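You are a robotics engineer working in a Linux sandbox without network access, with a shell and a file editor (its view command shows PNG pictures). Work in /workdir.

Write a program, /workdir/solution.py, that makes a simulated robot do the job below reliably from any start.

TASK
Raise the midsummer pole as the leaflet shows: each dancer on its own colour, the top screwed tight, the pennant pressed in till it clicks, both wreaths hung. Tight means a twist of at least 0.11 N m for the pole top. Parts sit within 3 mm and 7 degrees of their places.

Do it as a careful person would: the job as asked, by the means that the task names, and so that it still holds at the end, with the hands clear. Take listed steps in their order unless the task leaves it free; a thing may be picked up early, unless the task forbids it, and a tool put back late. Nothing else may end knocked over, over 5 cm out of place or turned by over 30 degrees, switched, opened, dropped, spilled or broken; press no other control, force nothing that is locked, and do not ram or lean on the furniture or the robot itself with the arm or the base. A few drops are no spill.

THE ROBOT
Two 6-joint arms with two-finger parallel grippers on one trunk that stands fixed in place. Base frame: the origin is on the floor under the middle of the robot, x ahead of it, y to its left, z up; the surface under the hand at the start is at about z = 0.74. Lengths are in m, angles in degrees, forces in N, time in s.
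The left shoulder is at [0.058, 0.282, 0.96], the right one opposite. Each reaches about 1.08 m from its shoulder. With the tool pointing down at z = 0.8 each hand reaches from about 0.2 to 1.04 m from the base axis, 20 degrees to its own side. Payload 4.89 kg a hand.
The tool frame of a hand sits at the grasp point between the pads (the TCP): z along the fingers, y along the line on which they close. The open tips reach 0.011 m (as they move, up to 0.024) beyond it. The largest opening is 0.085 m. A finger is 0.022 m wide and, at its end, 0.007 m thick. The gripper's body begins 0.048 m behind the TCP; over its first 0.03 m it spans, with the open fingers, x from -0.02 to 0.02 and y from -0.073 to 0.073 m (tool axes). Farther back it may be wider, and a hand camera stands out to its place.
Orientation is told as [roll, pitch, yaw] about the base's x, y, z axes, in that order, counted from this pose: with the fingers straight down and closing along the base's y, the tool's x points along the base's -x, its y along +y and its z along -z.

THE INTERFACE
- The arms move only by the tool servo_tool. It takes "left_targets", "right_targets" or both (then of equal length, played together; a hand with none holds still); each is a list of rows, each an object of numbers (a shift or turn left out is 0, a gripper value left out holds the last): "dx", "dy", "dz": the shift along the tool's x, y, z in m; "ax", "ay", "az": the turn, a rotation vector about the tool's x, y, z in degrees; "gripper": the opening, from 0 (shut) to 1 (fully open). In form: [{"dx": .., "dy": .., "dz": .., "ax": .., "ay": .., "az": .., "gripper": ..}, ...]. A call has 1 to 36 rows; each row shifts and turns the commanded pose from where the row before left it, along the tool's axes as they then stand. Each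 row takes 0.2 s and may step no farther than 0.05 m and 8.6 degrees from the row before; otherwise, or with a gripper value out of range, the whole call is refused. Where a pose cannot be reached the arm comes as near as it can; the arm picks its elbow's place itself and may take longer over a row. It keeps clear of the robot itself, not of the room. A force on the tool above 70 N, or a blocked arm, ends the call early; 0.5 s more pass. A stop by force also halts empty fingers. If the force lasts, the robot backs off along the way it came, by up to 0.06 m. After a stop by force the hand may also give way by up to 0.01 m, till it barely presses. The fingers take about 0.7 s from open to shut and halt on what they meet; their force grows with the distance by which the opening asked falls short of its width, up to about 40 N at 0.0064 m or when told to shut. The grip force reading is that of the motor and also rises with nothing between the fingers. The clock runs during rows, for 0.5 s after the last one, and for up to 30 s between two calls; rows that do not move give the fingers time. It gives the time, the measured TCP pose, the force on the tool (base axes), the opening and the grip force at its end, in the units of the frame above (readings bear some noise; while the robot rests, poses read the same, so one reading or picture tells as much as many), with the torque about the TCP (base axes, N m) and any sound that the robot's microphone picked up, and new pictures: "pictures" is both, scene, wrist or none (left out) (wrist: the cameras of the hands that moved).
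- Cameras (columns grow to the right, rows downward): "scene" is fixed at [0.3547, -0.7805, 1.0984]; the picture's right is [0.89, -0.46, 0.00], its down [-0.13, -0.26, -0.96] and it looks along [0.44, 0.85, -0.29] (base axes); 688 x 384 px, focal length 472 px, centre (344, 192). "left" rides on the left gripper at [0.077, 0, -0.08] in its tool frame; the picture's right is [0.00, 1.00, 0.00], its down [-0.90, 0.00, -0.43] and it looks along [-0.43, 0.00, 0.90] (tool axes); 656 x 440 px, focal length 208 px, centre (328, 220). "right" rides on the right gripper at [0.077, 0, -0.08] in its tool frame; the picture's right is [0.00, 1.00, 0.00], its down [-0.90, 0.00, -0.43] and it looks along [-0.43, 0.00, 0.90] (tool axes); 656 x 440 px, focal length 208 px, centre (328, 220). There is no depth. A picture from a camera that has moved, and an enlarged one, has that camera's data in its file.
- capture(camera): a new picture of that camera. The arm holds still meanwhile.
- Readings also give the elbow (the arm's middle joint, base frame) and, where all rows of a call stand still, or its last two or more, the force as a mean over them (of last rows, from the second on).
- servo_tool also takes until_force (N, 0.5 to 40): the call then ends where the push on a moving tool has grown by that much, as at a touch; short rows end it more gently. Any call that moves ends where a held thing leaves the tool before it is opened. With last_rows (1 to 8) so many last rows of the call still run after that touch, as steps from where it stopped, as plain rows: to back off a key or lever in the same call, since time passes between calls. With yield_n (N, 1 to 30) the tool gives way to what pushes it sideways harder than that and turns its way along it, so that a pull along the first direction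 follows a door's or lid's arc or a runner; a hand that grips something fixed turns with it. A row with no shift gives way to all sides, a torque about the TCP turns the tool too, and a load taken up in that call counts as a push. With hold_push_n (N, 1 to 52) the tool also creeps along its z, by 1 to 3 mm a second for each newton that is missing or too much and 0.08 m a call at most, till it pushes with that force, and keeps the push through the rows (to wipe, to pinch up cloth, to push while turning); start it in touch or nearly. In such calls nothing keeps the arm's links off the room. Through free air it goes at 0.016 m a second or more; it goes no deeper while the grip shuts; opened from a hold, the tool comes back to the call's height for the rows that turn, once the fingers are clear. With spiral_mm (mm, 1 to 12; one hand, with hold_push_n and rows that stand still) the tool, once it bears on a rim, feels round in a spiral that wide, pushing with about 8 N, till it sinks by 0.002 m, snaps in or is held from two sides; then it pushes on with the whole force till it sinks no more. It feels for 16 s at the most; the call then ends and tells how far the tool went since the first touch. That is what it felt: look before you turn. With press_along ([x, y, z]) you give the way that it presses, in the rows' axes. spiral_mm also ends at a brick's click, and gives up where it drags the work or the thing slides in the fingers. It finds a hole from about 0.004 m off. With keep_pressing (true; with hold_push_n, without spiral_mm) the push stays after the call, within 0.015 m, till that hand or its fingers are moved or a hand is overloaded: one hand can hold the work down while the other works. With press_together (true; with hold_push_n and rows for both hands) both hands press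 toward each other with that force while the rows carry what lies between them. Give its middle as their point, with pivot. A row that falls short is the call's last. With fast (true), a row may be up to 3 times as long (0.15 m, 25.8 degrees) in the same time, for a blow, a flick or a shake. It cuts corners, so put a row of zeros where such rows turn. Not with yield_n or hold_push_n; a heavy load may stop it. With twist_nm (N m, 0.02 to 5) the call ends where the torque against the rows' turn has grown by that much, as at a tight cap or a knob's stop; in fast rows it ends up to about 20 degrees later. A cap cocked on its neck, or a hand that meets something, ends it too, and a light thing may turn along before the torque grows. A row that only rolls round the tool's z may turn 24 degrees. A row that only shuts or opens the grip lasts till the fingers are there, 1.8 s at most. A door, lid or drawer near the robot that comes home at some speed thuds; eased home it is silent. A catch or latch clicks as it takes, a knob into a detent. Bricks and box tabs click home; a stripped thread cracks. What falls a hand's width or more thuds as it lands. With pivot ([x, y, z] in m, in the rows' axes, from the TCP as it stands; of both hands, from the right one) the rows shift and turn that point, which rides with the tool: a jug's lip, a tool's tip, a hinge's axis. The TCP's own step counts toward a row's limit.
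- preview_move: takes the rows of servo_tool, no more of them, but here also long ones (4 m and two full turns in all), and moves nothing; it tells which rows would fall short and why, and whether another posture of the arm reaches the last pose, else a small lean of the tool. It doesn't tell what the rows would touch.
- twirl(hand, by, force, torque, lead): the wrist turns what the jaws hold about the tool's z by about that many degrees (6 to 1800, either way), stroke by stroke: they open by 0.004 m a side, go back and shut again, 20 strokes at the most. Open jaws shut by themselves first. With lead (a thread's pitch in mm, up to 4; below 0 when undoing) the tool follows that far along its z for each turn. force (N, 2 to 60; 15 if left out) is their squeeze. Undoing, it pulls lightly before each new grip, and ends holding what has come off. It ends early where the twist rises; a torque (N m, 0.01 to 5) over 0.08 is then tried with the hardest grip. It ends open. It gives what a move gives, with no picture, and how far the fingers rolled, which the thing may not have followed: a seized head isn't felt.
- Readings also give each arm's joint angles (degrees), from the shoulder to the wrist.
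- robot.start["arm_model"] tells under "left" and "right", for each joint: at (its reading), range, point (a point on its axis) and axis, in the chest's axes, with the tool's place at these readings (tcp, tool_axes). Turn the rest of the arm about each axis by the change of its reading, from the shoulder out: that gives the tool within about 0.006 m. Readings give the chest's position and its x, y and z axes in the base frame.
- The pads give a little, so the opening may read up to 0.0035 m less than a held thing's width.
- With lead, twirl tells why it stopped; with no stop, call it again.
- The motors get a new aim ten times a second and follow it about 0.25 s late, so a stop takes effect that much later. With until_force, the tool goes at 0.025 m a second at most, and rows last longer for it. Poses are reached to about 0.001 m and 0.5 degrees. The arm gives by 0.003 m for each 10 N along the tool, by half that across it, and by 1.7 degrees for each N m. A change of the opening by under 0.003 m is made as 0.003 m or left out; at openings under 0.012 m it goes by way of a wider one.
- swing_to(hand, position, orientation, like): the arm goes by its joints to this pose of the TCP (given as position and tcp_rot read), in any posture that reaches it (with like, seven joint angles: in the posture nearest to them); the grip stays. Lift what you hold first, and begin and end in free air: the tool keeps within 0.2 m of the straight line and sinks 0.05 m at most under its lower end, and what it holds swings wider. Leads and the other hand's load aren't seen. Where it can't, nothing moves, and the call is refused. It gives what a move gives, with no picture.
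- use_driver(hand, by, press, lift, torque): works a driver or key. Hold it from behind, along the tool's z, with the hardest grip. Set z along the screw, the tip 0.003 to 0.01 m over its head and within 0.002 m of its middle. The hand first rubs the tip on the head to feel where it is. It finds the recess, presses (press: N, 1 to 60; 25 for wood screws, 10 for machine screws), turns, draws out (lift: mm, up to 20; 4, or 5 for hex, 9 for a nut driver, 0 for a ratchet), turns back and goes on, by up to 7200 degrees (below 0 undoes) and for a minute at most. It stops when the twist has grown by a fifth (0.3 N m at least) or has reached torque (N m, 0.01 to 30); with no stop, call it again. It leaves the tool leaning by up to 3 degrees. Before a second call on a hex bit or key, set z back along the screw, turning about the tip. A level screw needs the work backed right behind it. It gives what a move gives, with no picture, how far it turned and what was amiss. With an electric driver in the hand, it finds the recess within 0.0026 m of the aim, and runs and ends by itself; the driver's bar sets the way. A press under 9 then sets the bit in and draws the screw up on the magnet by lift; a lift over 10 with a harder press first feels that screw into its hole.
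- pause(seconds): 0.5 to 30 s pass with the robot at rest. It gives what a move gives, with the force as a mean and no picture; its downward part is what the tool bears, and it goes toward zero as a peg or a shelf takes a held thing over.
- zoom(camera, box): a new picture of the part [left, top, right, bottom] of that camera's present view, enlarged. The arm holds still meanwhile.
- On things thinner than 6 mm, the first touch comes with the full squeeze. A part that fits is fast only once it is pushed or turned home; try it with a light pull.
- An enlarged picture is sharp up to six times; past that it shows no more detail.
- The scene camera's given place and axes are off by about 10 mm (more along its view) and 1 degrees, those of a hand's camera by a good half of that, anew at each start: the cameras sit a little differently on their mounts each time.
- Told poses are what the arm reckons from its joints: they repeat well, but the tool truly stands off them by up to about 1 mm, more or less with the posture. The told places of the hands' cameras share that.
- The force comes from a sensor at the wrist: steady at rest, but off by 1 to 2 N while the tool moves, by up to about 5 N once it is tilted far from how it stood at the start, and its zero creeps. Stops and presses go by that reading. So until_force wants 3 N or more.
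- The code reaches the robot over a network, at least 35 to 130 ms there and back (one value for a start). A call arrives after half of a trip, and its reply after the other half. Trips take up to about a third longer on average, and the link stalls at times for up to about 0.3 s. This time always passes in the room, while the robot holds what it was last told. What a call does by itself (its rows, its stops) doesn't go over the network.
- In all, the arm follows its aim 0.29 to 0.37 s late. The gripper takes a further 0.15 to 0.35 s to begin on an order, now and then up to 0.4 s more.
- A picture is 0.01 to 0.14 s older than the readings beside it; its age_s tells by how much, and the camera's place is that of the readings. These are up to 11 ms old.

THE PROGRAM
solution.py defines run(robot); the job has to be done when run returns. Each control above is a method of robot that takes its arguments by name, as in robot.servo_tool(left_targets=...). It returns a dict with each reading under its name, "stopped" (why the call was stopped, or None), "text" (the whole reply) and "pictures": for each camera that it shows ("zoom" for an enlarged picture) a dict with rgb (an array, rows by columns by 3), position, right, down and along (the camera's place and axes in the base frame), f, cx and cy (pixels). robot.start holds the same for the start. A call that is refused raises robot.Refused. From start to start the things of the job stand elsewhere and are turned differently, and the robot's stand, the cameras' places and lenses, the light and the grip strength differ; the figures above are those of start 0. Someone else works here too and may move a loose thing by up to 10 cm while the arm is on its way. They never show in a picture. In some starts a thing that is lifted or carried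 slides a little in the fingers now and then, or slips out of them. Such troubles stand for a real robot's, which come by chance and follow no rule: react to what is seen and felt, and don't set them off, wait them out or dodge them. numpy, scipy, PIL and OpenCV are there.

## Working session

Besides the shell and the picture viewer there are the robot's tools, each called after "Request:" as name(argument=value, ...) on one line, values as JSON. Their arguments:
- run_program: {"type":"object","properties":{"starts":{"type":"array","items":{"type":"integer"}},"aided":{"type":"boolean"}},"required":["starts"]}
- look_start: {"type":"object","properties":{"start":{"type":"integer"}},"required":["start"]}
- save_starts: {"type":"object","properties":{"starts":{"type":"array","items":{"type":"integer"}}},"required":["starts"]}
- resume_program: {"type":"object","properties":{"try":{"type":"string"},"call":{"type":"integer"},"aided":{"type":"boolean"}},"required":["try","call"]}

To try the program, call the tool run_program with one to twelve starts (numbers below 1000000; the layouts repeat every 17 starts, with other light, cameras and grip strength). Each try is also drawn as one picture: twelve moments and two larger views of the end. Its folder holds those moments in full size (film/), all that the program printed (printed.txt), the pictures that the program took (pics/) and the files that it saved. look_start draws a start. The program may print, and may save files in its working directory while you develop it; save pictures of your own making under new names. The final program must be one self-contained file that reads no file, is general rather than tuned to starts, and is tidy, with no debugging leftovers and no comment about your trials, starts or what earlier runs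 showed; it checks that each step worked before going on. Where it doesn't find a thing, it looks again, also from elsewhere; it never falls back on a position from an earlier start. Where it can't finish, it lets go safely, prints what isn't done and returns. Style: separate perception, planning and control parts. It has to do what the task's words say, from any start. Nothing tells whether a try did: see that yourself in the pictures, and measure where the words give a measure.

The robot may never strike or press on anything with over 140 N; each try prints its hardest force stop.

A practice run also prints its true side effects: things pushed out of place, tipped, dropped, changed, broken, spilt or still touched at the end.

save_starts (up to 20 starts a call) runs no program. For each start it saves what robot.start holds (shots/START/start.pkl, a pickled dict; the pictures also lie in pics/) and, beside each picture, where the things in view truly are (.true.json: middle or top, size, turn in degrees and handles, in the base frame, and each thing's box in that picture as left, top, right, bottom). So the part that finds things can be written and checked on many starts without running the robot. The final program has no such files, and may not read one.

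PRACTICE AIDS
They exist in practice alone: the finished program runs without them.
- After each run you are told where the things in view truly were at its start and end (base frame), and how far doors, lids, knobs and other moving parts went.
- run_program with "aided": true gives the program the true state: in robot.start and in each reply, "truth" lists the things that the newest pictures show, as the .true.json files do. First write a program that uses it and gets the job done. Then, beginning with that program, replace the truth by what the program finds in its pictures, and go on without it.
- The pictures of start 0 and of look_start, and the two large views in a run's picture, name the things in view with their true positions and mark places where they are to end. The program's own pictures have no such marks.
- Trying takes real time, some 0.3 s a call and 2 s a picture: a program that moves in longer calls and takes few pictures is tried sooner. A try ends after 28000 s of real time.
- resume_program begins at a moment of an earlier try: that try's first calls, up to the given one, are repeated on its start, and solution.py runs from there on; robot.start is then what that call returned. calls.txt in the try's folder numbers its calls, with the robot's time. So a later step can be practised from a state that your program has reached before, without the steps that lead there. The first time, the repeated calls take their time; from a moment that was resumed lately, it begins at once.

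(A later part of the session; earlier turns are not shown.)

```bash
cd /workdir; sed -n 301,600p src/g_job*; cat dev_tail.py
```

```text
        return PARTS[hand.holds].nearest(planned @ hand.held, seats[0]) @ inverse(hand.held), way

    def insert(self, hand, grip, planned):
        """Brings the held part before its place, lines it up by sight, and feels it in."""
        name = hand.holds
        entry, stiff = PARTS[name].entry, PARTS[name].stiff
        tool, way = self.seating(hand, planned)
        self.travel(hand, shifted(tool, -hover_for(name) * way))
        self.look_in_hand(hand, grip)
        self.look_at_foot(hand)
        tool, way = self.seating(hand, planned)
        if gap(tool, planned)[0] > 0.025 or gap(tool, planned)[1] > 15:
            if putting_cost(self.scene.room(hand.side, PARTS[name].parent), name, tool, way,
                            grip._replace(tool=np.eye(4)), hover_for(name)) == np.inf:
                raise Mishap(f"the {name} cannot be put in as it is held")
        if name == "crossbar":
            aside = -np.sign(tool[0, 1]) * 0.028 * tool[:3, 1]
            hand.move(shifted(tool, aside - (entry + 0.014) * way))
            self.look_at_parent(hand, name)
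        for offset in RETRIES:
            hand.move(shifted(self.seating(hand, planned)[0], -(entry + 0.014) * way))
            self.look_in_hand(hand, grip)
            if name != "crossbar":
                self.look_at_parent(hand, name)
            tool, way = self.seating(hand, planned)
            across = axes_from(way, tool[:3, 1] if abs(tool[:3, 1] @ way) < 0.7 else tool[:3, 0])
            there = self.feel_in(hand, shifted(tool, across[:, :2] @ offset * MM - stiff * way), way, entry - stiff)
            if there and not (name in WREATHS and self.pushed_away(hand, "crossbar")):
                return
        hand.move(shifted(tool, -hover_for(name) * way), 0.25)
        raise Mishap(f"the {name} does not go in")

    def fit_in(self, name, carry):
        """Takes a part to its place, and checks that it sits there."""
        hand, part, grip, scene = self.hands[carry.side], PARTS[name], carry.grip, self.scene
        if not self.grasp(hand, name, carry):
            return
        self.lift(hand, name, grip)
        self.insert(hand, grip, carry.goal @ grip.tool)
        if name in WREATHS:
            hand.move(shifted(hand.aim, -0.0025 * Z), 0.25)
        frame = hand.tool @ hand.held
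        hand.let_go()
        if part.parent == "foot":
            self.look_at_foot(hand)
        seat = part.nearest(frame, scene.seats(name)[0][0])
        seat = shifted(seat, (part.stiff - 0.003 * (name in WREATHS)) * Z)
        found = self.look_at(hand, name, ANYHOW if name in WREATHS else IN_SEAT, seat)
        if found is None:
            raise Mishap(f"the {name} is not in its place")
        scene.frames[name] = part.squared(found.frame)
        if gap(found.frame, seat)[0] < 0.006:
            scene.fitted.append(name)

    # ----- the last touches

    def turn_dancer(self, name):
        """Turns a fitted dancer on its peg till it looks outward."""
        scene = self.scene
        handy = min(SIDES, key=lambda side: gap(self.hands[side].aim, scene.frames[name])[0])
        turning = best_turning(scene, name, handy)
        if not (turning and self.face_outward(name, *turning)):
            print(f"The {name} may not look outward.")
        scene.finished.add(name)

    def face_outward(self, name, side, low, high):
        """Looks and turns by turns, with the wrist's roll between low and high; tells whether it succeeded."""
        scene, hand, grip = self.scene, self.hands[side], TURN_GRIP
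        back, wide = stand_off(name, grip), grip.width + 0.008
        over = backed(scene.frames[name] @ grip.tool, back)
        outward = heading(scene.frames[name][:3, 3] - scene.frames["foot"][:3, 3])
        front = heading(rolled(side, over, 0)[:3, 0]) - outward
        rolls = [np.clip(wrap(front + aside), low, high) for aside in (0, 120, -120)]
        self.travel(hand, rolled(side, over, min(rolls, key=lambda roll: abs(roll - hand.roll))))
        for _ in range(4):
            facing = self.look_at_face(hand, name, rolls)
            if facing is None or abs(wrap(facing - outward)) < 3.5:
                return facing is not None
            angle = np.clip(wrap(facing - outward), low - high, high - low)
            first = np.clip(rolls[0] - angle, max(low, low - angle), min(high, high - angle))
            hand.open(wide)
            hand.roll_by(first - hand.roll, 20)
            tool = rolled(side, scene.frames[name] @ grip.tool, first)
            hand.move(backed(tool, back))
            self.reach_in(hand, tool, back, wide)
            hand.shut()
            hand.roll_by(angle, 12)
            hand.let_go()
        return False

    def press_home(self, hand):
        """Pushes down, harder step by step, till there is a click or the push is firm; tells whether it clicked."""
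        start, unloaded = hand.aim, hand.read("wrist_force")[2]
        for depth in np.arange(0.002, 0.021, 0.002):
            hand.play([shifted(start, -depth * Z)] * 2)
            if hand.heard("snap", "click"):
                return True
            if hand.read("wrist_force")[2] - unloaded > 34:
                break
        return False

    def press_pennant(self):
        """Presses the pennant home with the shut fingers."""
        scene = self.scene
        knob = apply(scene.frames["pennant"], (0, 0, PENNANT_HEIGHT))
        side, tool = best_press(scene, knob + (tip_reach(0) + 0.02) * Z)
        hand = self.hands[side]
        self.travel(hand, shifted(tool, 0.03 * Z))
        found = self.look_at(hand, "top", IN_SEAT)
        if found is None:
            raise Mishap("the top is not on the pole")
        hand.shut()
        seat = pose(apply(found.frame, (0, 0, TOP_HEIGHT - SOCKET)), scene.frames["pennant"][:3, :3])
        home = pose(seat[:3, 3] + (PENNANT_HEIGHT + tip_reach(0)) * Z, tool[:3, :3])
        hand.trim(shifted(home, 0.012 * Z))
        hand.way_out = 0.0, 0.045
        if not hand.feel(-0.016 * Z, 4, 0.002):
            scene.forget("pennant")
            raise Mishap("the pennant is not in the top")
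        pressed = self.press_home(hand) or hand.tool[2, 3] - home[2, 3] < 0.002
        hand.let_go()
        if not pressed or self.look_at(hand, "pennant", IN_SEAT, seat) is None:
            raise Mishap("the pennant does not go home")
        scene.frames["pennant"] = seat
        scene.finished.add("pennant")

    def nip_up(self, hand, axis, idle):
        """Turns the top on in small steps; tells whether it has then been twisted tight."""
        twists = []
        while len(twists) < 8 and hand.roll < 165:
            hand.roll_by(5, 2.5)
            twists.append(hand.read("moment") @ axis - idle)
            if len(twists) > 1 and min(twists[-2:]) > TWIST:
                return True
        return len(twists) > 5 and np.mean(twists[-4:]) > 0.75 * TWIST

    def screw_down(self, hand, place, axis, wide):
        """Turns the top, stroke by stroke, till it is tight. If that comes too soon, it is eased back once."""
        angle, eased_back = 0.0, False
        for _ in range(9):
            idle, first = hand.read("moment") @ axis, hand.roll
            hand.shut()
            if abs(hand.opening - SCREW_GRIP.width) > 0.004:
                raise Mishap("the fingers missed the top")
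            seated = hand.roll_by(150 - hand.roll, 10, hold_push_n=3, twist_nm=0.06)
            tight = seated and self.nip_up(hand, axis, idle)
            if tight and angle < 300 and not eased_back:
                hand.roll_by(-160 - hand.roll, 10)
                tight, eased_back = False, True
            angle += hand.roll - first
            hand.open(wide)
            if tight:
                return
            hand.roll_by(-160 - hand.roll, 22)
            hand.trim(pose(place - min(THREAD_START, LEAD * angle / 360) * axis, axes_from(-axis, hand.aim[:3, 1])))
        raise Mishap("the top does not get tight")

    def tighten(self):
        """Screws the top down with one hand while the other holds the pole."""
        scene = self.scene
        hold = best_screwing(scene)
        if hold is None:
            raise Mishap("the hands cannot reach the pole and its top")
        holder, hand = self.hands[hold.side], self.hands[other_side(hold.side)]
        if not self.grasp(holder, "pole", hold):
            return
        scene.stays[holder.side] = holder.aim
        back, wide = stand_off("top", SCREW_GRIP), SCREW_GRIP.width + 0.008
        self.travel(hand, rolled(hand.side, backed(scene.frames["top"] @ SCREW_GRIP.tool, back), -160))
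        hand.open(wide)
        found = self.look_at(hand, "top", IN_SEAT)
        if found is None:
            raise Mishap("the top is not on the pole")
        place, axis = apply(found.frame, SCREW_GRIP.tool[:3, 3]), scene.frames["pole"][:3, 2]
        tool = pose(place, axes_from(-axis, hand.aim[:3, 1]))
        hand.trim(backed(tool, back))
        self.reach_in(hand, tool, back, wide)
        self.screw_down(hand, place, axis, wide)
        hand.let_go()
        holder.let_go()
        scene.stays[hand.side] = hand.aim
        self.travel(holder, parked(holder.side))
        scene.stays = {side: parked(side) for side in SIDES}
        self.look_at_foot(hand)
        self.look_at_parent(hand, "left wreath")
        found = self.look_at(hand, "top", IN_SEAT, shifted(scene.frames["top"], -THREAD_START * axis))
        if found is None:
            raise Mishap("the top is not on the pole")
        scene.frames["top"] = PARTS["top"].squared(found.frame)
        scene.finished.add("top")

    # ----- the order of things

    def bring_foot(self):
        """Does one thing toward having the foot where both hands reach it; tells False if nothing is left to do."""
        scene = self.scene
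        if self.site is not None:
            distance, angle = gap(scene.frames["foot"], self.site)
            if distance < 0.015 and angle < 10:
                return False
        site, blockers = plan_site(scene)
        carry = site is not None and (carry_aside(scene, blockers[0], site[:3, 3]) if blockers
                                      else best_slide(scene, site))
        self.site = site if carry else scene.frames["foot"]
        if carry and blockers:
            self.set_aside(blockers[0], carry)
        elif carry:
            self.slide_foot(carry)
        return True

    def advance(self):
        """Does the next step of the leaflet, or what must be done to make it possible."""
        scene = self.scene
        if self.bring_foot():
            return
        for name in LAST_TOUCHES:
            if name in scene.fitted and name not in scene.finished:
                return (self.turn_dancer(name) if name in DANCERS
                        else self.tighten() if name == "top" else self.press_pennant())
        waiting = [name for name in ORDER if name not in scene.fitted]
        dancers = [name for name in waiting if name in DANCERS]
        early = dancers or ([name for name in waiting if name != "pennant"] if waiting[0] == "pole" else waiting[:1])
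        carries = {name: carry_home(scene, name, limit=7) for name in early}
        for name in early:
            aside = not carries[name] and carry_aside(scene, name)
            if aside:
                return self.set_aside(name, aside)
        options = [(carries.get(name) or carry_home(scene, name, limit=16), name) for name in dancers or waiting[:1]]
        carry, name = min(options, key=lambda option: option[0].cost if option[0] else np.inf)
        if carry is None:
            raise Mishap(f"no hand can bring the {name} to its place")
        self.fit_in(name, carry)

    def left_to_do(self):
        return (["fitting the " + name for name in ORDER if name not in self.scene.fitted]
                + [work for name, work in LAST_TOUCHES.items() if name not in self.scene.finished])

    def empty_hands(self):
        """Puts back what is held, and takes the fingers off everything."""
        scene = self.scene
        for hand in sorted(self.hands.values(), key=lambda hand: hand.aim[2, 2]):
            if hand.holds and self.origin:
                (grip, frame), self.origin = self.origin, None
                self.set_down(hand, grip, frame)
            if hand.holds:
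                self.travel(hand, free_release(scene, hand.side, hand.holds, hand.aim, hand.held))
                hand.feel(-0.04 * Z, 3)
            if hand.way_out:
                hand.let_go()
        for side, hand in self.hands.items():
            if gap(scene.stays[side], parked(side))[0] > 0.01:
                scene.stays[other_side(side)] = self.hands[other_side(side)].aim
                self.travel(hand, parked(side))
                break
        scene.stays = {side: parked(side) for side in SIDES}

    def carry_out(self):
        """Works through the leaflet. After a mishap, and at the end, it looks everything over anew."""
        mishaps, in_doubt, just_looked = 0, True, False
        for _ in range(MOST_STEPS):
            try:
                if mishaps >= MOST_MISHAPS or just_looked and not self.left_to_do():
                    self.empty_hands()
                    self.travel(self.hands["left"], parked("left"))
                    break
                just_looked = in_doubt or not self.left_to_do()
                if just_looked:
                    self.empty_hands()
                    self.take_stock()
                    in_doubt = False
                else:
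                    self.advance()
            except (Mishap, self.robot.Refused) as mishap:
                print("Mishap:", mishap)
                self.scene.failures.append(self.attempt)
                mishaps, in_doubt, just_looked, self.attempt = mishaps + 1, True, False, None
                if mishaps > MOST_MISHAPS + 3:
                    break
        print("Not done: " + ", ".join(self.left_to_do()) if self.left_to_do() else "The pole stands.")


def run(robot):
    Job(robot).carry_out()


# ---- development only
import pickle as _pickle, time as _time, traceback as _tb, os as _os
_T = []; _LOG = []; _DEPTH = [0]; _NOW = [0.0]; _LAST = [None]
def _note(*a): _T.append('%4d %6.1f ' % (len(_LOG), _NOW[0]) + '  ' * _DEPTH[0] + ' '.join(str(x) for x in a))
def _v(v, k=1, d=1): return '[' + ' '.join('%.*f' % (d, x * k) for x in np.ravel(v)) + ']'
def _show(a):
    if isinstance(a, str): return a
    if isinstance(a, np.integer): return str(a)
    if isinstance(a, Hand): return a.side
    if isinstance(a, Carry): return 'carry(%.1f %s w%.0f c%.1f tilt%.0f sp%.0f goal%s)' % (a.cost, a.side, a.grip.width * 1e3, a.grip.cost, angle_between(a.grip.tool[:3, 2], -Z), a.spare * 1e3, _v(a.goal[:3, 3], 1e3, 0))
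    if isinstance(a, np.ndarray) and a.shape == (4, 4): return _v(a[:3, 3], 1e3)
    if isinstance(a, np.ndarray) and a.shape == (3,): return _v(a, 1e3)
    if isinstance(a, (int, float, bool, np.bool_)): return '%.4g' % a
    return ''
class _Rec:
    def __init__(self, robot):
        self._r = robot; self.start = robot.start; self.Refused = robot.Refused; _LOG.append(('start', {}, robot.start))
    def __getattr__(self, name):
        def call(**k):
            out = getattr(self._r, name)(**k)
            slim = dict(out); slim['pictures'] = {c: {q: w for q, w in p.items() if q != 'rgb'} for c, p in out.get('pictures', {}).items()}
            _LOG.append((name, k, slim)); _NOW[0] = out.get('time', _NOW[0])
            odd = [l[:200] for l in out['text'].split('\n') if name == 'servo_tool' and l and not l.startswith(('left_', 'right_', 'time', 'chest', 'left joints', 'right joints', 'stops so', 'hardest'))]
            odd = [l for l in odd if 'as much as was asked' not in l]
            if odd: _note('!!', odd)
            return out
        return call
def _wrap(cls, name, after=None):
    f = getattr(cls, name)
    def g(self, *a, **k):
        if not after: _note(name, *[_show(x) for x in a])
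        _DEPTH[0] += 1
        try: out = f(self, *a, **k)
        except Mishap as e:
            if not getattr(e, 'said', 0): _note('MISHAP', e); e.said = 1; _SAID.append('%d:%s' % (len(_LOG), e))
            raise
        finally: _DEPTH[0] -= 1
        if after: _note(name, *[_show(x) for x in a], '->', _show(out), after(self, a, out))
        return out
    setattr(cls, name, g)
_SAID = []
def _hs(h, a, out): return 'at%s F%s M%s w%.1f' % (_v(h.tool[:3, 3], 1e3), _v(h.read('wrist_force')), _v(h.read('moment'), 1, 2), h.opening * 1e3)
for _n, _f in list(vars(Job).items()):
    if callable(_f) and _n not in ('__init__', 'seating', 'left_to_do', 'advance', 'bring_foot', 'carry_out', 'reach_in', 'note_seated', 'feel_in', 'look_at', 'look_at_parent', 'look_at_foot', 'look_in_hand', 'travel', 'look_at_face', 'pushed_away'): _wrap(Job, _n)
_wrap(Job, 'travel', lambda s, a, o: 'lean %.0f roll %.0f' % (angle_between(a[0].tool[:3, 2], -Z), a[0].roll))
for _n in ('look_at_face', 'pushed_away'): _wrap(Job, _n, lambda s, a, o: '')
for _n in ('feel', 'shut', 'rest', 'spiral', 'waggle'): _wrap(Hand, _n, _hs)
_wrap(Hand, 'roll_by', lambda h, a, o: 'roll %.0f ' % h.roll + _hs(h, a, o))
_wrap(Hand, 'trim', lambda h, a, o: 'err%s %.1f' % (_v(h.tool[:3, 3] - a[0][:3, 3], 1e3), gap(h.tool, a[0])[1]))
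_FITS = []
def _fitnote(tag, name, frame, r, ax=np.eye(3)):
    _note('~', tag, name, 'sup %.2f sc %.2f' % (r.support, r.score), 'at', _v(r.frame[:3, 3], 1e3), 'd', _v((r.frame[:3, 3] - frame[:3, 3]) @ ax, 1e3), _v(turn_vector(r.frame[:3, :3] @ frame[:3, :3].T) @ ax))
_fit_part, _find, _calibrate, _pih = fit_part, find, calibrate, pose_in_hand; _QUIET = [0]
def fit_part(views, name, frame, spread, reaches=COARSE[1:], axes=np.eye(3), pivot=None):
    r = _fit_part(views, name, frame, spread, reaches, axes, pivot)
    if not _QUIET[0]:
        _fitnote({KEYED: 'keyed', ON_LEVEL: 'level', IN_SEAT: 'seat', SLID: 'slid', ANYHOW: 'any'}.get(tuple(spread), 'firm'), name, frame, r, axes)
        if len(views) == 1: _FITS.append(dict(call=len(_LOG) - 1, name=name, frame=frame, out=r.frame, camera=views[0].camera, tool=views[0].tool, spread=tuple(spread), axes=axes, pivot=pivot, sup=r.support, score=r.score,
            screens=[(next((n for n, p in PARTS.items() if p.model is m), None), f) for m, f in views[0].screens]))
    return r
def find(views, scene, name, *a, **k):
    _QUIET[0] += 1
    try: r = _find(views, scene, name, *a, **k)
    finally: _QUIET[0] -= 1
    if len(views) > 1 or not r: _note('~ find', name, r and 'sup %.2f sc %.2f at %s yaw %.0f zz %.2f' % (r.support, r.score, _v(apply(r.frame, PARTS[name].model.centre), 1e3), heading(r.frame[:3, 0]), r.frame[2, 2]))
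    return r
def pose_in_hand(view, name, frame, touch):
    _QUIET[0] += 1
    try: r = _pih(view, name, frame, touch)
    finally: _QUIET[0] -= 1
    _fitnote('hand', name, frame, r, view.tool[:3, :3])
    _FITS.append(dict(call=len(_LOG) - 1, name=name, frame=frame, out=r.frame, spread=FIRM, axes=view.tool[:3, :3], pivot=apply(frame, touch), screens=[]))
    return r
def calibrate(s, foot):
    m, f, miss = _calibrate(s, foot); d = inverse(CAMERA) @ m
    _note('~ mount', _v(d[:3, 3], 1e3, 2), _v(turn_vector(d[:3, :3]), 1, 2), 'foot', _v(f[:3, 3], 1e3), 'n', len(s), 'miss %.2f' % (miss * 1e3))
    return m, f, miss
_run = run; _JOBS = []; _init = Job.__init__
def _keep(self, robot): _JOBS.append(self); _init(self, robot)
Job.__init__ = _keep
def run(robot):
    t0 = _time.process_time()
    try: _run(_Rec(robot))
    except Exception: _note(_tb.format_exc()); print(_tb.format_exc()[-500:])
    finally:
        if _SAID: print('at', [x.split(':')[0] for x in _SAID])
        print('sim %.0f cpu %.0f calls %d' % (_NOW[0], _time.process_time() - t0, len(_LOG)))
        open('trace.txt', 'w').write('\n'.join(_T) + '\n')
        _pickle.dump(dict(log=_LOG, fits=_FITS, colours={s: e.table_colour for s, e in _JOBS[-1].eyes.items()}, mounts={s: e.mount for s, e in _JOBS[-1].eyes.items()}, frames=_JOBS[-1].scene.frames), open('log.pkl', 'wb'))
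MOST_MISHAPS = 3
```

```bash
cd /workdir; echo ------; cat t21c.py; echo -----; cat vf.py; echo ----; cat pd.py; echo; cat mock.py
```

```text
------
exec(open('t21.py').read().split('def cal(')[0])
def cal(side,sightings,foot,sc,loss='linear'):
    js=[joints_for(side,t) for t,_ in sightings]
    def solved(x): return CAMERA @ pose(x[:3] * MM, turn(x[3:6])), pose(foot[:3, 3] + x[6:9] * MM, turn([0,0,x[9]]) @ foot[:3, :3])
    def misses(x):
        mount, frame = solved(x)
        errors = [inverse(frame) @ tool @inverse(arm_at(side,j)[0])@arm_at(side,j+np.r_[x[10:15],0])[0]@ mount @ seen for (tool, seen),j in zip(sightings,js)]
        return np.array([np.r_[apply(error, FOOT_TOP * Z) - FOOT_TOP * Z, turn_vector(error[:3, :3])] for error in errors])
    def weighed(x): return np.r_[(misses(x) / np.repeat([0.0004, 0.15], 3)).ravel(), x[:6] / np.repeat([8, 0.8], 3), x[8] / 3, x[10:]/sc]
    r=least_squares(weighed,np.zeros(15),loss=loss); x=r.x; m=misses(x)
    return x,np.linalg.norm(m[:,:3],axis=1).max()*1e3,np.linalg.norm(m[:,3:],axis=1).max(),r.cost,m
for d in sorted(glob.glob('runs/01[78]_start*')):
    R=Run(d.split('/')[1])
    for side in SIDES:
        s=sight(R,side)
        if not s: continue
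        f0=s[0][0]@CAMERA@s[0][1]; foot=pose((f0[0,3],f0[1,3],.74),turn(Z,heading(f0[:3,0])))
        b=cal(side,s,foot,.5)
        print(d[5:],side[0],'miss %.2f rot %.2f cost %.0f'%b[1:4],b[0][:6],b[0][8].round(1),b[0][10:])
-----
# offline access to the fits of a run:  vf.py RUN call[:index] ...
import sys,glob,pickle,numpy as np,cv2
from PIL import Image
from mont import mont
np.set_printoptions(precision=2,suppress=True,linewidth=160)
G=globals()
for _n in 'a_geometry b_mesh c_parts c2_table d_vision d2_sight e_plan'.split(): exec(compile(open(f'/workdir/src/{_n}.py').read(),_n,'exec'),G)
from dev import overlay
class Run:
    def __init__(s,name):
        s.dir=glob.glob(f'/workdir/runs/{name}*')[0] if '_' not in name else f'/workdir/runs/{name}'; s.name=name
        vars(s).update(pickle.load(open(s.dir+'/log.pkl','rb'))); s.files={}
        fs=sorted(glob.glob(s.dir+'/pics/*.png'),key=lambda f:int(f.split('/')[-1].split('_')[0])); fs=[f for f in fs if not f.split('/')[-1].startswith('000_')]
        cs=[i for i,e in enumerate(s.log) if e[0] in('zoom','capture')]; s.files=dict(zip(cs[::-1],fs[::-1]))
    def state(s,call):
        return next(e[2] for e in s.log[call::-1] if 'left_opening' in e[2])
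    def view(s,call):
        name,k,out=s.log[call]; side=k['camera']; pic=dict(list(out['pictures'].values())[0]); pic['rgb']=np.array(Image.open(s.files[call]).convert('RGB'))
        st=s.state(call); tool=pose(st[side+'_position'],Rotation.from_euler('xyz',st[side+'_tcp_rot'],degrees=True).as_matrix()@DOWN)
        v=View(pic,tool@s.mounts[side],s.colours[side]); v.tool=tool; v.side=side; v.in_hand=[(fingers_model(st[side+'_opening']),tool)]; v.screens=v.in_hand; v.raw=pic['rgb']
        return v
    def of(s,f):
        v=s.view(f['call']); v.screens=v.in_hand+[(PARTS[n].model,T) for n,T in f['screens'] if n]; return v
    def at(s,call): return [f for f in s.fits if f['call']==call]
def show(v,name,frame,reach=None,gamma=.6):
    keep=v.rgb; v.rgb=np.clip(keep,0,9)**gamma; v2=v.blurred
    img=overlay(G,v,[(PARTS[name].model,frame)],1,None,None); v.rgb=keep
    if reach:
        _,e,_,me=match(v,PARTS[name].model,frame,reach)
        for u in e[me>0]: cv2.circle(img,(int(u[0]),int(u[1])),1,(0,255,255),-1)
    return img
if __name__=='__main__':
    ims=[]
    for a in sys.argv[1:]:
        if 'start' in a: R=Run(a); continue
        c,_,i=a.partition(':'); fs=R.at(int(c)-1)      # numbers as in trace.txt
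        if not fs: ims.append(R.view(int(c)-1).raw); continue
        f=fs[int(i or 0)]; ims.append(show(R.of(f),f['name'],f['out'],.001))
    mont(ims,'/workdir/tmp/m.png',2 if len(ims)<5 else 3,1 if len(ims)<5 else .75)
----
# drop statistics with the plan-only harness: pd.py seed count
from pl import *
import copy
rng=np.random.default_rng(int(sys.argv[1]))
class Done(Exception): pass
class D(P):
    def fit_in(s,n,c):
        if n==s.target and not s.dropped:
            s.dropped=True; part=PARTS[n]; a,b=s.scene.frames[n][:3,3],c.goal[:3,3]; s.scene.forget(n)
            taken=cKDTree(np.vstack([apply(f,m.cloud) for m,f in s.scene.others()]))
            for _ in range(200):
                p=a+(b-a)*rng.uniform(0,1)+rng.normal(0,.03,3); rs=part.fallen or part.laid
                f=pose((p[0],p[1],.74),turn(Z,rng.uniform(0,360)))@rs[rng.integers(len(rs))]
                if p[0]>.64 and taken.query(apply(f,part.model.cloud))[0].min()>.007 and norm(p[:2]-s.scene.frames['foot'][:2,3])>.08: break
            s.scene.frames[n]=part.squared(f); s.out=['at%.0f,%.0f'%tuple(p[:2]*1e3)]; s.hands[c.side].aim=parked(c.side); return
        P.fit_in(s,n,c)
        if n==s.target: raise Done
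    def face_outward(s,*a): return True
names=sys.argv[3:] or ['pole','pennant','red dancer','top','crossbar','left wreath']
for i in range(int(sys.argv[2])):
    l=int(rng.integers(17)); d=D(truth(l)); d.target,d.dropped=names[i%len(names)].replace('_',' '),False
    try: d.go()
    except Done: pass
    print(d.target,l,*[o for o in d.out],flush=True)

# crude offline stand-in for the robot: catches logic errors only
import sys,os,pickle,time,numpy as np,cv2
import solution as S
from solution import *
class Refused(Exception): pass
def truth(s):
    F=pickle.load(open(f'/workdir/tmp/found{s}.pkl','rb')); out={}
    for k,v in F.items():
        if k=='wreath': out['left wreath'],out['right wreath']=sorted(v,key=lambda f:-f[1,3])
        else: out[{'bar':'crossbar','pen':'pennant'}.get(k,k+' dancer' if k in COLOURS else k)]=v[0]
    return out
class Mock:
    Refused=Refused
    def __init__(s,layout,events=()):
        s.F=truth(layout); s.F.update({n:s.F[n]@pose(rot=turn(Z,77*i+13*layout)) for i,n in enumerate(DANCERS)}); s.t=0; s.events=list(events); s.rng=np.random.default_rng(layout)
        s.T={h:pose((.655,.29*k,1.014),DOWN) for h,k in SIDES.items()}; s.w={h:.085 for h in SIDES}; s.held={h:None for h in SIDES}
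        s.M={h:CAMERA@pose(s.rng.normal(0,.003,3),turn(s.rng.normal(0,.3,3))) for h in SIDES}; s.roll={h:0 for h in SIDES}
        s.fitted=[]; s.screwed=0; s.push=0; s.text=''; s.lifts={}
        s.start=s.reply(None); s.start['pictures']={h:s.pic(h) for h in SIDES}
    def reply(s,stopped):
        r=dict(stopped=stopped,text=s.text,time=s.t,pictures={}); s.text=''
        for h in SIDES:
            T=s.T[h]; r[h+'_position']=list(np.round(T[:3,3],4)); r[h+'_tcp_rot']=list(np.round(Rotation.from_matrix(T[:3,:3]@DOWN.T).as_euler('xyz',degrees=True),1))
            r[h+'_opening']=s.w[h]; r[h+'_wrist_force']=[0,0,s.push]; r[h+'_moment']=[0,0,min(.3,max(0,s.screwed-1300)*.007) if s.held[h] and s.held[h][0]=='top' else 0]
            r[h+'_joint angles']=[0]*6+[-SIDES[h]*s.roll[h]]
        return r
    def scene(s):
        sc=Scene(); sc.frames=s.F; return sc
    def pic(s,h,box=None):
        W,H,f,c=656,440,208.,np.array([328.,220.])
        if box is not None: z=W/(box[2]-box[0]); f*=z; c=(c-box[:2])*z
        C=s.T[h]@s.M[h]; img=np.zeros((H*2,W*2,3),np.float32); img[:]=1; polys=[]
        for m,T in [(PARTS[n].model,T) for n,T in s.F.items()]+[(fingers_model(s.w[h]),s.T[h])]:
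            P=apply(inverse(C)@T,m.points); u=(f*P[:,:2]/np.maximum(P[:,2:],1e-3)+c)*2-.5
            ok=(((apply(inverse(T),C[:3,3])-m.middles)*m.normals).sum(1)>0)&(P[m.faces,2].min(1)>.005)&(np.abs(u[m.faces]).max((1,2))<3e4)
            col=paint_colours(m.paints)*(.9+.15*(m.normals@T[2,:3]))[:,None]
            if m is PARTS['foot'].model: col[m.paints==PAINT['hidden']]=paint_colours(PAINT['wood'])
            big=m is PARTS['foot'].model or any(m is p.model for p in FIXTURES.values())
            d=np.linalg.norm(P[m.faces].mean(1),axis=1)
            if big: d=10-np.arange(len(d))*1e-5+(m is PARTS['leaflet'].model)
            polys+=[(d[i],np.int32(u[m.faces[i]]*16),col[i]) for i in np.flatnonzero(ok)]
        for d,p,col in sorted(polys,key=lambda q:-q[0]): cv2.fillConvexPoly(img,p,tuple(map(float,col)),cv2.LINE_8,4)
        for n,T in s.F.items():
            for a in (21,-21) if n in DANCERS else ():
                p=apply(T,.0088*level(a)+.043*Z); q=apply(inverse(C),p)
                if (T[:3,:3]@level(a))@unit((C[:3,3]-p)*[1,1,0])>.3 and q[2]>.03 and not (s.held[h] and s.held[h][0]==n): cv2.circle(img,tuple(np.int32(((f*q[:2]/q[2]+c)*2-.5)*16).tolist()),int(.0008*f/q[2]*32),(.15,.15,.15),-1,8,4)
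        img=cv2.resize(img,(W,H),interpolation=cv2.INTER_AREA)*[180,168,145]+s.rng.normal(0,1.5,(H,W,3))
        return dict(rgb=np.clip(img,0,255).astype(np.uint8),f=f,cx=c[0],cy=c[1])
    def capture(s,camera): return dict(text='',pictures={camera:s.pic(camera)})
    def zoom(s,camera,box): return dict(text='',pictures={'zoom':s.pic(camera,np.array(box))})
    def pause(s,seconds): s.t+=seconds; return s.reply(None)
    def drop(s,n):
        p=PARTS[n]; rs=p.fallen or p.laid; c=apply(s.F[n],p.model.centre)
        s.F[n]=pose((c[0]+s.rng.normal(0,.015),c[1]+s.rng.normal(0,.015),.74),turn(Z,s.rng.uniform(0,360)))@rs[s.rng.integers(len(rs))]
    def servo_tool(s,until_force=None,twist_nm=None,hold_push_n=None,spiral_mm=None,press_along=None,**k):
        (key,rows),=k.items(); h=key.split('_')[0]; assert 1<=len(rows)<=36; stopped=None
        for r in rows:
            d=np.array([r.get(q,0) for q in('dx','dy','dz')]); a=np.array([r.get(q,0) for q in('ax','ay','az')])
            if norm(d)>.05 or norm(a)>(24 if norm(a[:2])<1e-6 and norm(d)<1e-9 else 8.6): raise Refused(str(r))
            new=s.T[h]@pose(d,turn(a)); s.t+=.2; H=s.held[h]
            if not H and s.w[h]==0 and 'pennant' in s.fitted and norm(new[:3,3]-apply(s.F['pennant'],(0,0,PENNANT_HEIGHT+tip_reach(0)-.003)))<.004 and d[2]>0:
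                if until_force: stopped='touch'; break
                s.text='heard: snap'; s.F['pennant']=s.scene().seats('pennant')[0][0]
            if H and H[0] not in s.fitted and H[0]!='foot':
                n=H[0]; f=new@H[1]; p=PARTS[n]
                if apply(f,p.model.points)[:,2].min()<.7395 and until_force: stopped='touch'; break
                if p.parent in s.F and (p.parent in s.fitted or p.parent=='foot'):
                    seats,way=s.scene().seats(n); off=f[:3,3]-seats[0][:3,3]
                    if norm(np.cross(off,way))<.003 and -.0005<off@way-(-.001 if n=='pennant' else 0) and n not in WREATHS:
                        if until_force: stopped='touch'; s.T[h]=shifted(new,-way*(off@way+.001*(n=='pennant'))); s.F[n]=s.T[h]@H[1]; break
                        if n=='pennant' and d[2]>0:
                            s.push+=3.3
                            if s.push>15: s.text='heard: snap'
                            s.T[h]=new; s.held[h]=(n,inverse(new)@s.F[n]); continue
                if s.events and s.events[0][1]==n and f[2,3]-s.lifts[n]>.04 and s.events[0][0]!='move':
                    e=s.events.pop(0)[0]
                    if e=='drop': s.drop(n); s.held[h]=H=None; s.w[h]=0; stopped='left'; break
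                    s.held[h]=H=(n,pose((.002,0,.003),turn(Y,6))@H[1])
            s.T[h]=new
            j=joints_for(h,new); s.roll[h]=j[5] if j is not None else s.roll[h]+a[2]
            if s.events and s.events[0][0]=='move' and norm(new[:3,3]-s.F[s.events[0][1]][:3,3])<.15:
                n=s.events.pop(0)[1]; s.F[n]=shifted(s.F[n],[-.03,.05,0])
            if H:
                n=H[0]
                if n=='foot' or n=='pole' and n in s.fitted:
                    ch=new@H[1]@inverse(s.F[n])
                    for q in ['foot']+s.fitted: s.F[q]=ch@s.F[q]; s.F[q][:3,:3]=Rotation.from_matrix(s.F[q][:3,:3]).as_matrix()
                elif n=='top' and n in s.fitted:
                    s.screwed+=a[2]; s.F[n]=shifted(s.scene().seats(n)[0][0],-Z*THREAD_START*min(1,s.screwed/1300))
                    if twist_nm and s.screwed>1308: stopped='twist'; break
                else: s.F[n]=new@H[1]
            if 'gripper' in r:
                w=r['gripper']*.085; s.t+=.6; s.push=0
                if w>s.w[h]:
                    if H and H[0] in ORDER and H[0] not in s.fitted and PARTS[H[0]].parent in s.fitted+['foot']:
                        seat=PARTS[H[0]].nearest(s.F[H[0]],s.scene().seats(H[0])[0][0]); g=gap(seat,s.F[H[0]])
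                        if g[0]<.008: s.fitted.append(H[0]); s.F[H[0]]=shifted(seat,-.003*Z*(H[0] in WREATHS)+.006*Z*(H[0]=='pennant')); print(H[0][:6],'%.1f/%.1f'%(g[0]*1e3,g[1]),end=' ',flush=True)
                    s.held[h]=None; s.w[h]=w
                else:
                    s.w[h]=w
                    if w==0:
                        c=[(gap(f@turn4@g.tool,new)[0]+gap(f@turn4@g.tool,new)[1]/5000,n,g) for n,f0 in s.F.items() if norm(f0[:3,3]-new[:3,3])<.25 for f in [PARTS[n].squared(f0)] for turn4 in [np.eye(4)] for g in PARTS[n].grips+PARTS[n].spare_grips+POLE_HOLDS*(n=='pole')]
                        e,n,g=min(c,key=lambda q:q[0])
                        if e<.012: s.held[h]=(n,inverse(new)@s.F[n]); s.w[h]=g.width; s.lifts[n]=s.F[n][2,3]
        s.t+=.5
        return s.reply(stopped)
if __name__=='__main__':
    ev=[tuple(a.replace('_',' ').split(':')) for a in sys.argv[2:]]
    os.makedirs(f'tmp/mock{sys.argv[1]}',exist_ok=True); m=Mock(int(sys.argv[1]),ev); os.chdir(f'tmp/mock{sys.argv[1]}')
    S.run(m); print('facing',[round(wrap(heading(m.F[n][:3,0])-heading(m.F[n][:3,3]-m.F['foot'][:3,3]))) for n in DANCERS],'fitted',len(m.fitted),'screwed %.0f'%m.screwed)
```

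```bash
cd /workdir; cat pl.py; echo ----; cat t21.py; echo ----; cat t22.py; echo ----; cat t23.py; echo ---; cat t24.py; echo; cat ed.py; cat build.sh; ls runs | tail -30
```

```text
# plan-only harness: real step logic and routes, perfect seeing and moving.  pl.py LAYOUT...
import sys,time,pickle,numpy as np
G=globals()
for _n in 'a_geometry b_mesh c_parts c2_table d_vision d2_sight e_plan f_control g_job'.split(): exec(compile(open(f'/workdir/src/{_n}.py').read(),_n,'exec'),G)
def truth(s):
    F=pickle.load(open(f'/workdir/tmp/found{s}.pkl','rb')); out={}
    for k,v in F.items():
        if k=='wreath': out['left wreath'],out['right wreath']=sorted(v,key=lambda f:-f[1,3])
        else: out[{'bar':'crossbar','pen':'pennant'}.get(k,k+' dancer' if k in COLOURS else k)]=v[0]
    return {n:PARTS[n].squared(f) for n,f in out.items()}
class FH:
    def __init__(s,side): s.side=side; s.aim=parked(side); s.holds=None; s.held=None; s.opening=OPEN; s.way_out=None
    def follow(s,legs,pace=1): s.aim=legs[-1][-1]
    @property
    def tool(s): return s.aim
    @property
    def roll(s): return joints_for(s.side,s.aim)[5]
lean=lambda T: angle_between(T[:3,2],-Z)
class P(Job):
    def __init__(s,frames):
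        s.scene=Scene(); s.scene.frames=frames; s.hands={h:FH(h) for h in SIDES}; s.site=None; s.out=[]; s.attempt=None
    def carry(s,name,c,way,hover,tag):
        h=s.hands[c.side]; g=c.grip; T=s.scene.frames[name]@g.tool
        s.travel(h,backed(T,stand_off(name,g))); h.opening=g.width; h.aim=shifted(T,lift_for(name)*Z); h.holds,h.held=name,inverse(g.tool); s.scene.forget(name)
        s.travel(h,shifted(c.goal@g.tool,-way*hover)); h.holds=None; h.opening+=.008; h.aim=backed(c.goal@g.tool,stand_off(name,g)); s.scene.frames[name]=PARTS[name].squared(c.goal)
        if tag or c.cost>3.3 or lean(T)>25: s.out.append(f'{tag}{name.split()[0]}:{c.side[0]}{c.cost:.1f}w{g.width*1e3:.0f}({lean(T):.0f},{lean(c.goal@g.tool):.0f})')
    def set_aside(s,n,c): s.carry(n,c,-Z,.025,'^')
    def fit_in(s,n,c): s.carry(n,c,s.scene.seats(n)[1],hover_for(n),''); s.scene.fitted.append(n); s.scene.finished|={n}-{'top'}-set(DANCERS)
    def face_outward(s,n,side,lo,hi): s.out+=[f'turn{side[0]}{lo},{hi}']*(hi-lo<280); return True
    def slide_foot(s,c): s.scene.move_foot(c.goal); s.out.append('foot%.0f,%.0f,%.0f'%(*c.goal[:2,3]*1e3,heading(c.goal[:3,0])))
    def tighten(s):
        h=best_screwing(s.scene)
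        if h is None: raise Mishap('no hold')
        s.out.append('hold%s%.1f'%(h.side[0],h.cost)); s.scene.finished.add('top')
    def go(s):
        try:
            for _ in range(40):
                if not s.left_to_do(): return True
                s.advance()
        except Mishap as e: s.out.append('FAIL '+str(e))
if __name__=='__main__':
    for l in map(int,sys.argv[1:]):
        t=time.time(); p=P(truth(l)); p.go(); print(l,*p.out,'t%.0f'%(time.time()-t),flush=True)
----
from vf import *
import os
def sight(R,side):
    out=[]
    for f in R.fits:
        if f['name']=='foot' and f['spread'][0]==0.015 and R.log[f['call']][1]['camera']==side: out.append((f['tool'], inverse(f['camera'])@f['out']))
    return out[:7]
def cal(sightings,foot,sc,loss='linear'):
    def solved(x): return CAMERA @ pose(x[:3] * MM, turn(x[3:6])), pose(foot[:3, 3] + x[6:9] * MM, turn(Z, x[9]) @ foot[:3, :3])
    def misses(x):
        mount, frame = solved(x)
        errors = [inverse(frame) @ tool @ mount @ pose(seen[:3,3]*[1,1,1+x[10]/100],seen[:3,:3]) for tool, seen in sightings]
        return np.array([np.r_[apply(error, FOOT_TOP * Z) - FOOT_TOP * Z, turn_vector(error[:3, :3])] for error in errors])
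    def weighed(x): return np.r_[(misses(x) / np.repeat([0.0004, 0.15], 3)).ravel(), x[:6] / np.repeat([8, 0.8], 3), x[8] / 3, x[10]/sc]
    r=least_squares(weighed,np.zeros(11),loss=loss); x=r.x; m=misses(x)
    return x,np.linalg.norm(m[:,:3],axis=1).max()*1e3,np.linalg.norm(m[:,3:],axis=1).max(),r.cost
for d in sorted(glob.glob('runs/01[78]_start*')):
    R=Run(d.split('/')[1])
    for side in SIDES:
        s=sight(R,side)
        if not s: continue
        f0=s[0][0]@CAMERA@s[0][1]; foot=pose((f0[0,3],f0[1,3],.74),turn(Z,heading(f0[:3,0])))
        a=cal(s,foot,1e-4); b=cal(s,foot,3)
        print(d[5:],side[0],'miss %.2f rot %.2f cost %.0f z %.1f mz %.1f | miss %.2f rot %.2f cost %.0f z %.1f mz %.1f scale %.2f%%'%(*a[1:],a[0][8],a[0][2],*b[1:],b[0][8],b[0][2],b[0][10]))
----
from vf import *
def tool_of(st,side): return pose(st[side+'_position'],Rotation.from_euler('xyz',st[side+'_tcp_rot'],degrees=True).as_matrix()@DOWN)
for d in sorted(glob.glob('runs/01[678]_start*')):
    try: R=Run(d.split('/')[1])
    except Exception: continue
    for f in R.fits:
        if f['name']=='pennant' and f['spread']==FIRM:
            t=[g for g in R.fits if g['call']==f['call']+1 and g['name']=='top']
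            if not t: continue
            side=R.log[f['call']][1]['camera']; T=tool_of(R.state(f['call']),side); held=inverse(T)@f['out']
            c=next(i for i in range(f['call'],len(R.log)) if R.log[i][1].get('until_force')==4)
            A,B=tool_of(R.state(c-1),side),tool_of(R.state(c),side); rim=apply(t[0]['out'],TOP_HEIGHT*Z)
            oa=((A@held)[:3,3]-rim)@A[:3,:3]*1e3; ob=((B@held)[:3,3]-rim)@B[:3,:3]*1e3
            print(d[5:],c,side[0],'IN ' if ob[2]>4 else 'rim',oa,ob,'held',held[:3,3]*1e3,turn_vector(held[:3,:3]@DOWN.T@turn(Z,0))[:2].round(1),'yaw %.0f'%heading(-A[:3,0]))
----
from vf import *
def tool_of(st,side): return pose(st[side+'_position'],Rotation.from_euler('xyz',st[side+'_tcp_rot'],degrees=True).as_matrix()@DOWN)
for d in sorted(glob.glob('runs/01[78]_start*')):
    try: R=Run(d.split('/')[1])
    except Exception: continue
    for f in R.fits:
        if 'wreath' in f['name'] and f['spread']==FIRM:
            t=[g for g in R.fits if g['call']==f['call']+1 and g['name']=='crossbar']
            if not t: continue
            side=R.log[f['call']][1]['camera']; T=tool_of(R.state(f['call']),side); held=inverse(T)@f['out']
            c=next((i for i in range(f['call'],f['call']+12) if R.log[i][1].get('until_force')==4),None)
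            if c is None: continue
            A,B=tool_of(R.state(c-1),side),tool_of(R.state(c),side); bar=t[0]['out']
            eye=lambda T: apply(T@held,EYE*Z)
            sg=np.sign(apply(inverse(bar),eye(A))[0]); pin=apply(bar,(sg*.0824,0,.006))
            ax=axes_from(bar[:3,2],bar[:3,0]*np.sign(bar[1,0]))
            oa,ob=(eye(A)-pin)@ax*1e3,(eye(B)-pin)@ax*1e3
            # refit with free height
            v=R.of(t[0]); v.gloom=.6; g=fit_part([v],'crossbar',bar,(.003,.003,.003,1,1,2),FINE); p2=apply(g.frame,(sg*.0824,0,.006))
            print(d[5:],c,side[0],f['name'][0],'lean %.0f'%angle_between(A[:3,2],-Z),'stop' if R.state(c)['stopped'] else 'FREE',oa[[0,2]],ob,'sup %.2f'%t[0]['sup'],'free: sup %.2f'%g.support,(p2-pin)@ax*1e3,'barz %.1f'%(bar[2,3]*1e3))
---
from vf import *
def tool_of(st,side): return pose(st[side+'_position'],Rotation.from_euler('xyz',st[side+'_tcp_rot'],degrees=True).as_matrix()@DOWN)
for d in sorted(glob.glob('runs/01[78]_start*')):
    try: R=Run(d.split('/')[1])
    except Exception: continue
    for f in R.fits:
        if 'wreath' in f['name'] and f['spread']==FIRM:
            t=[g for g in R.fits if g['call']==f['call']+1 and g['name']=='crossbar']
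            if not t: continue
            side=R.log[f['call']][1]['camera']; T=tool_of(R.state(f['call']),side)
            c=next((i for i in range(f['call'],f['call']+12) if R.log[i][1].get('until_force')==4),None)
            if c is None: continue
            w=R.view(f['call']); w.gloom=2; fr=f['out']
            for _ in range(3): g=fit_part([w],f['name'],fr,(.003,.003,.003,3,3,3),FINE,T[:3,:3]); fr=g.frame
            held=inverse(T)@fr; dw=(apply(fr,EYE*Z)-apply(f['out'],EYE*Z))*1e3; tl=turn_vector(fr[:3,:3]@f['out'][:3,:3].T)
            A,B=tool_of(R.state(c-1),side),tool_of(R.state(c),side); bar=t[0]['out']
            eye=lambda T: apply(T@held,EYE*Z)
            sg=np.sign(apply(inverse(bar),eye(A))[0]); pin=apply(bar,(sg*.0824,0,.006))
            v=R.of(t[0]); v.gloom=.6; b=bar
            for _ in range(3): h=fit_part([v],'crossbar',b,(.003,.003,.003,1,1,2),FINE); b=h.frame
            p2=apply(b,(sg*.0824,0,.006))
            print(d[5:],c,side[0],f['name'][0],'lean %.0f'%angle_between(A[:3,2],-Z),'stop' if R.state(c)['stopped'] else 'FREE','old',((apply(A@inverse(T)@f['out'],EYE*Z)-pin)*1e3)[[0,2]],'new',((eye(A)-p2)*1e3)[[0,2]],'eye',dw[[0,2]],'tilt %.1f'%tl[1],'%.2f'%g.support,'pin',((p2-pin)*1e3)[[0,2]],'%.2f'%h.support)

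def sub(f,a,b):
    f=f if '.' in f else 'src/'+[n for n in __import__('os').listdir('src') if n.startswith(f+'_')][0]
    s=open(f).read(); assert s.count(a)==1,(f,a,s.count(a)); open(f,'w').write(s.replace(a,b))
#!/bin/bash
# build.sh [dev]: concatenates the sources into solution.py
cd /workdir
cat src/a_geometry.py src/b_mesh.py src/c_parts.py src/c2_table.py src/d_vision.py src/d2_sight.py src/e_plan.py src/f_control.py src/g_job.py > solution.py
[ "$1" = dev ] && cat dev_tail.py >> solution.py
python -c "import solution" && (python -m pyflakes solution.py 2>/dev/null | head; true)
012_start8
013_start10
013_start11
013_start12
013_start13
013_start14
013_start15
013_start16
013_start9
014_start0
015_start0
015_start1
015_start3
015_start5
016_start0
016_start2
016_start4
016_start6
017_start0
017_start2
017_start4
017_start6
018_start19
018_start24
018_start25
018_start27
018_start28
018_start29
018_start31
018_start33
```

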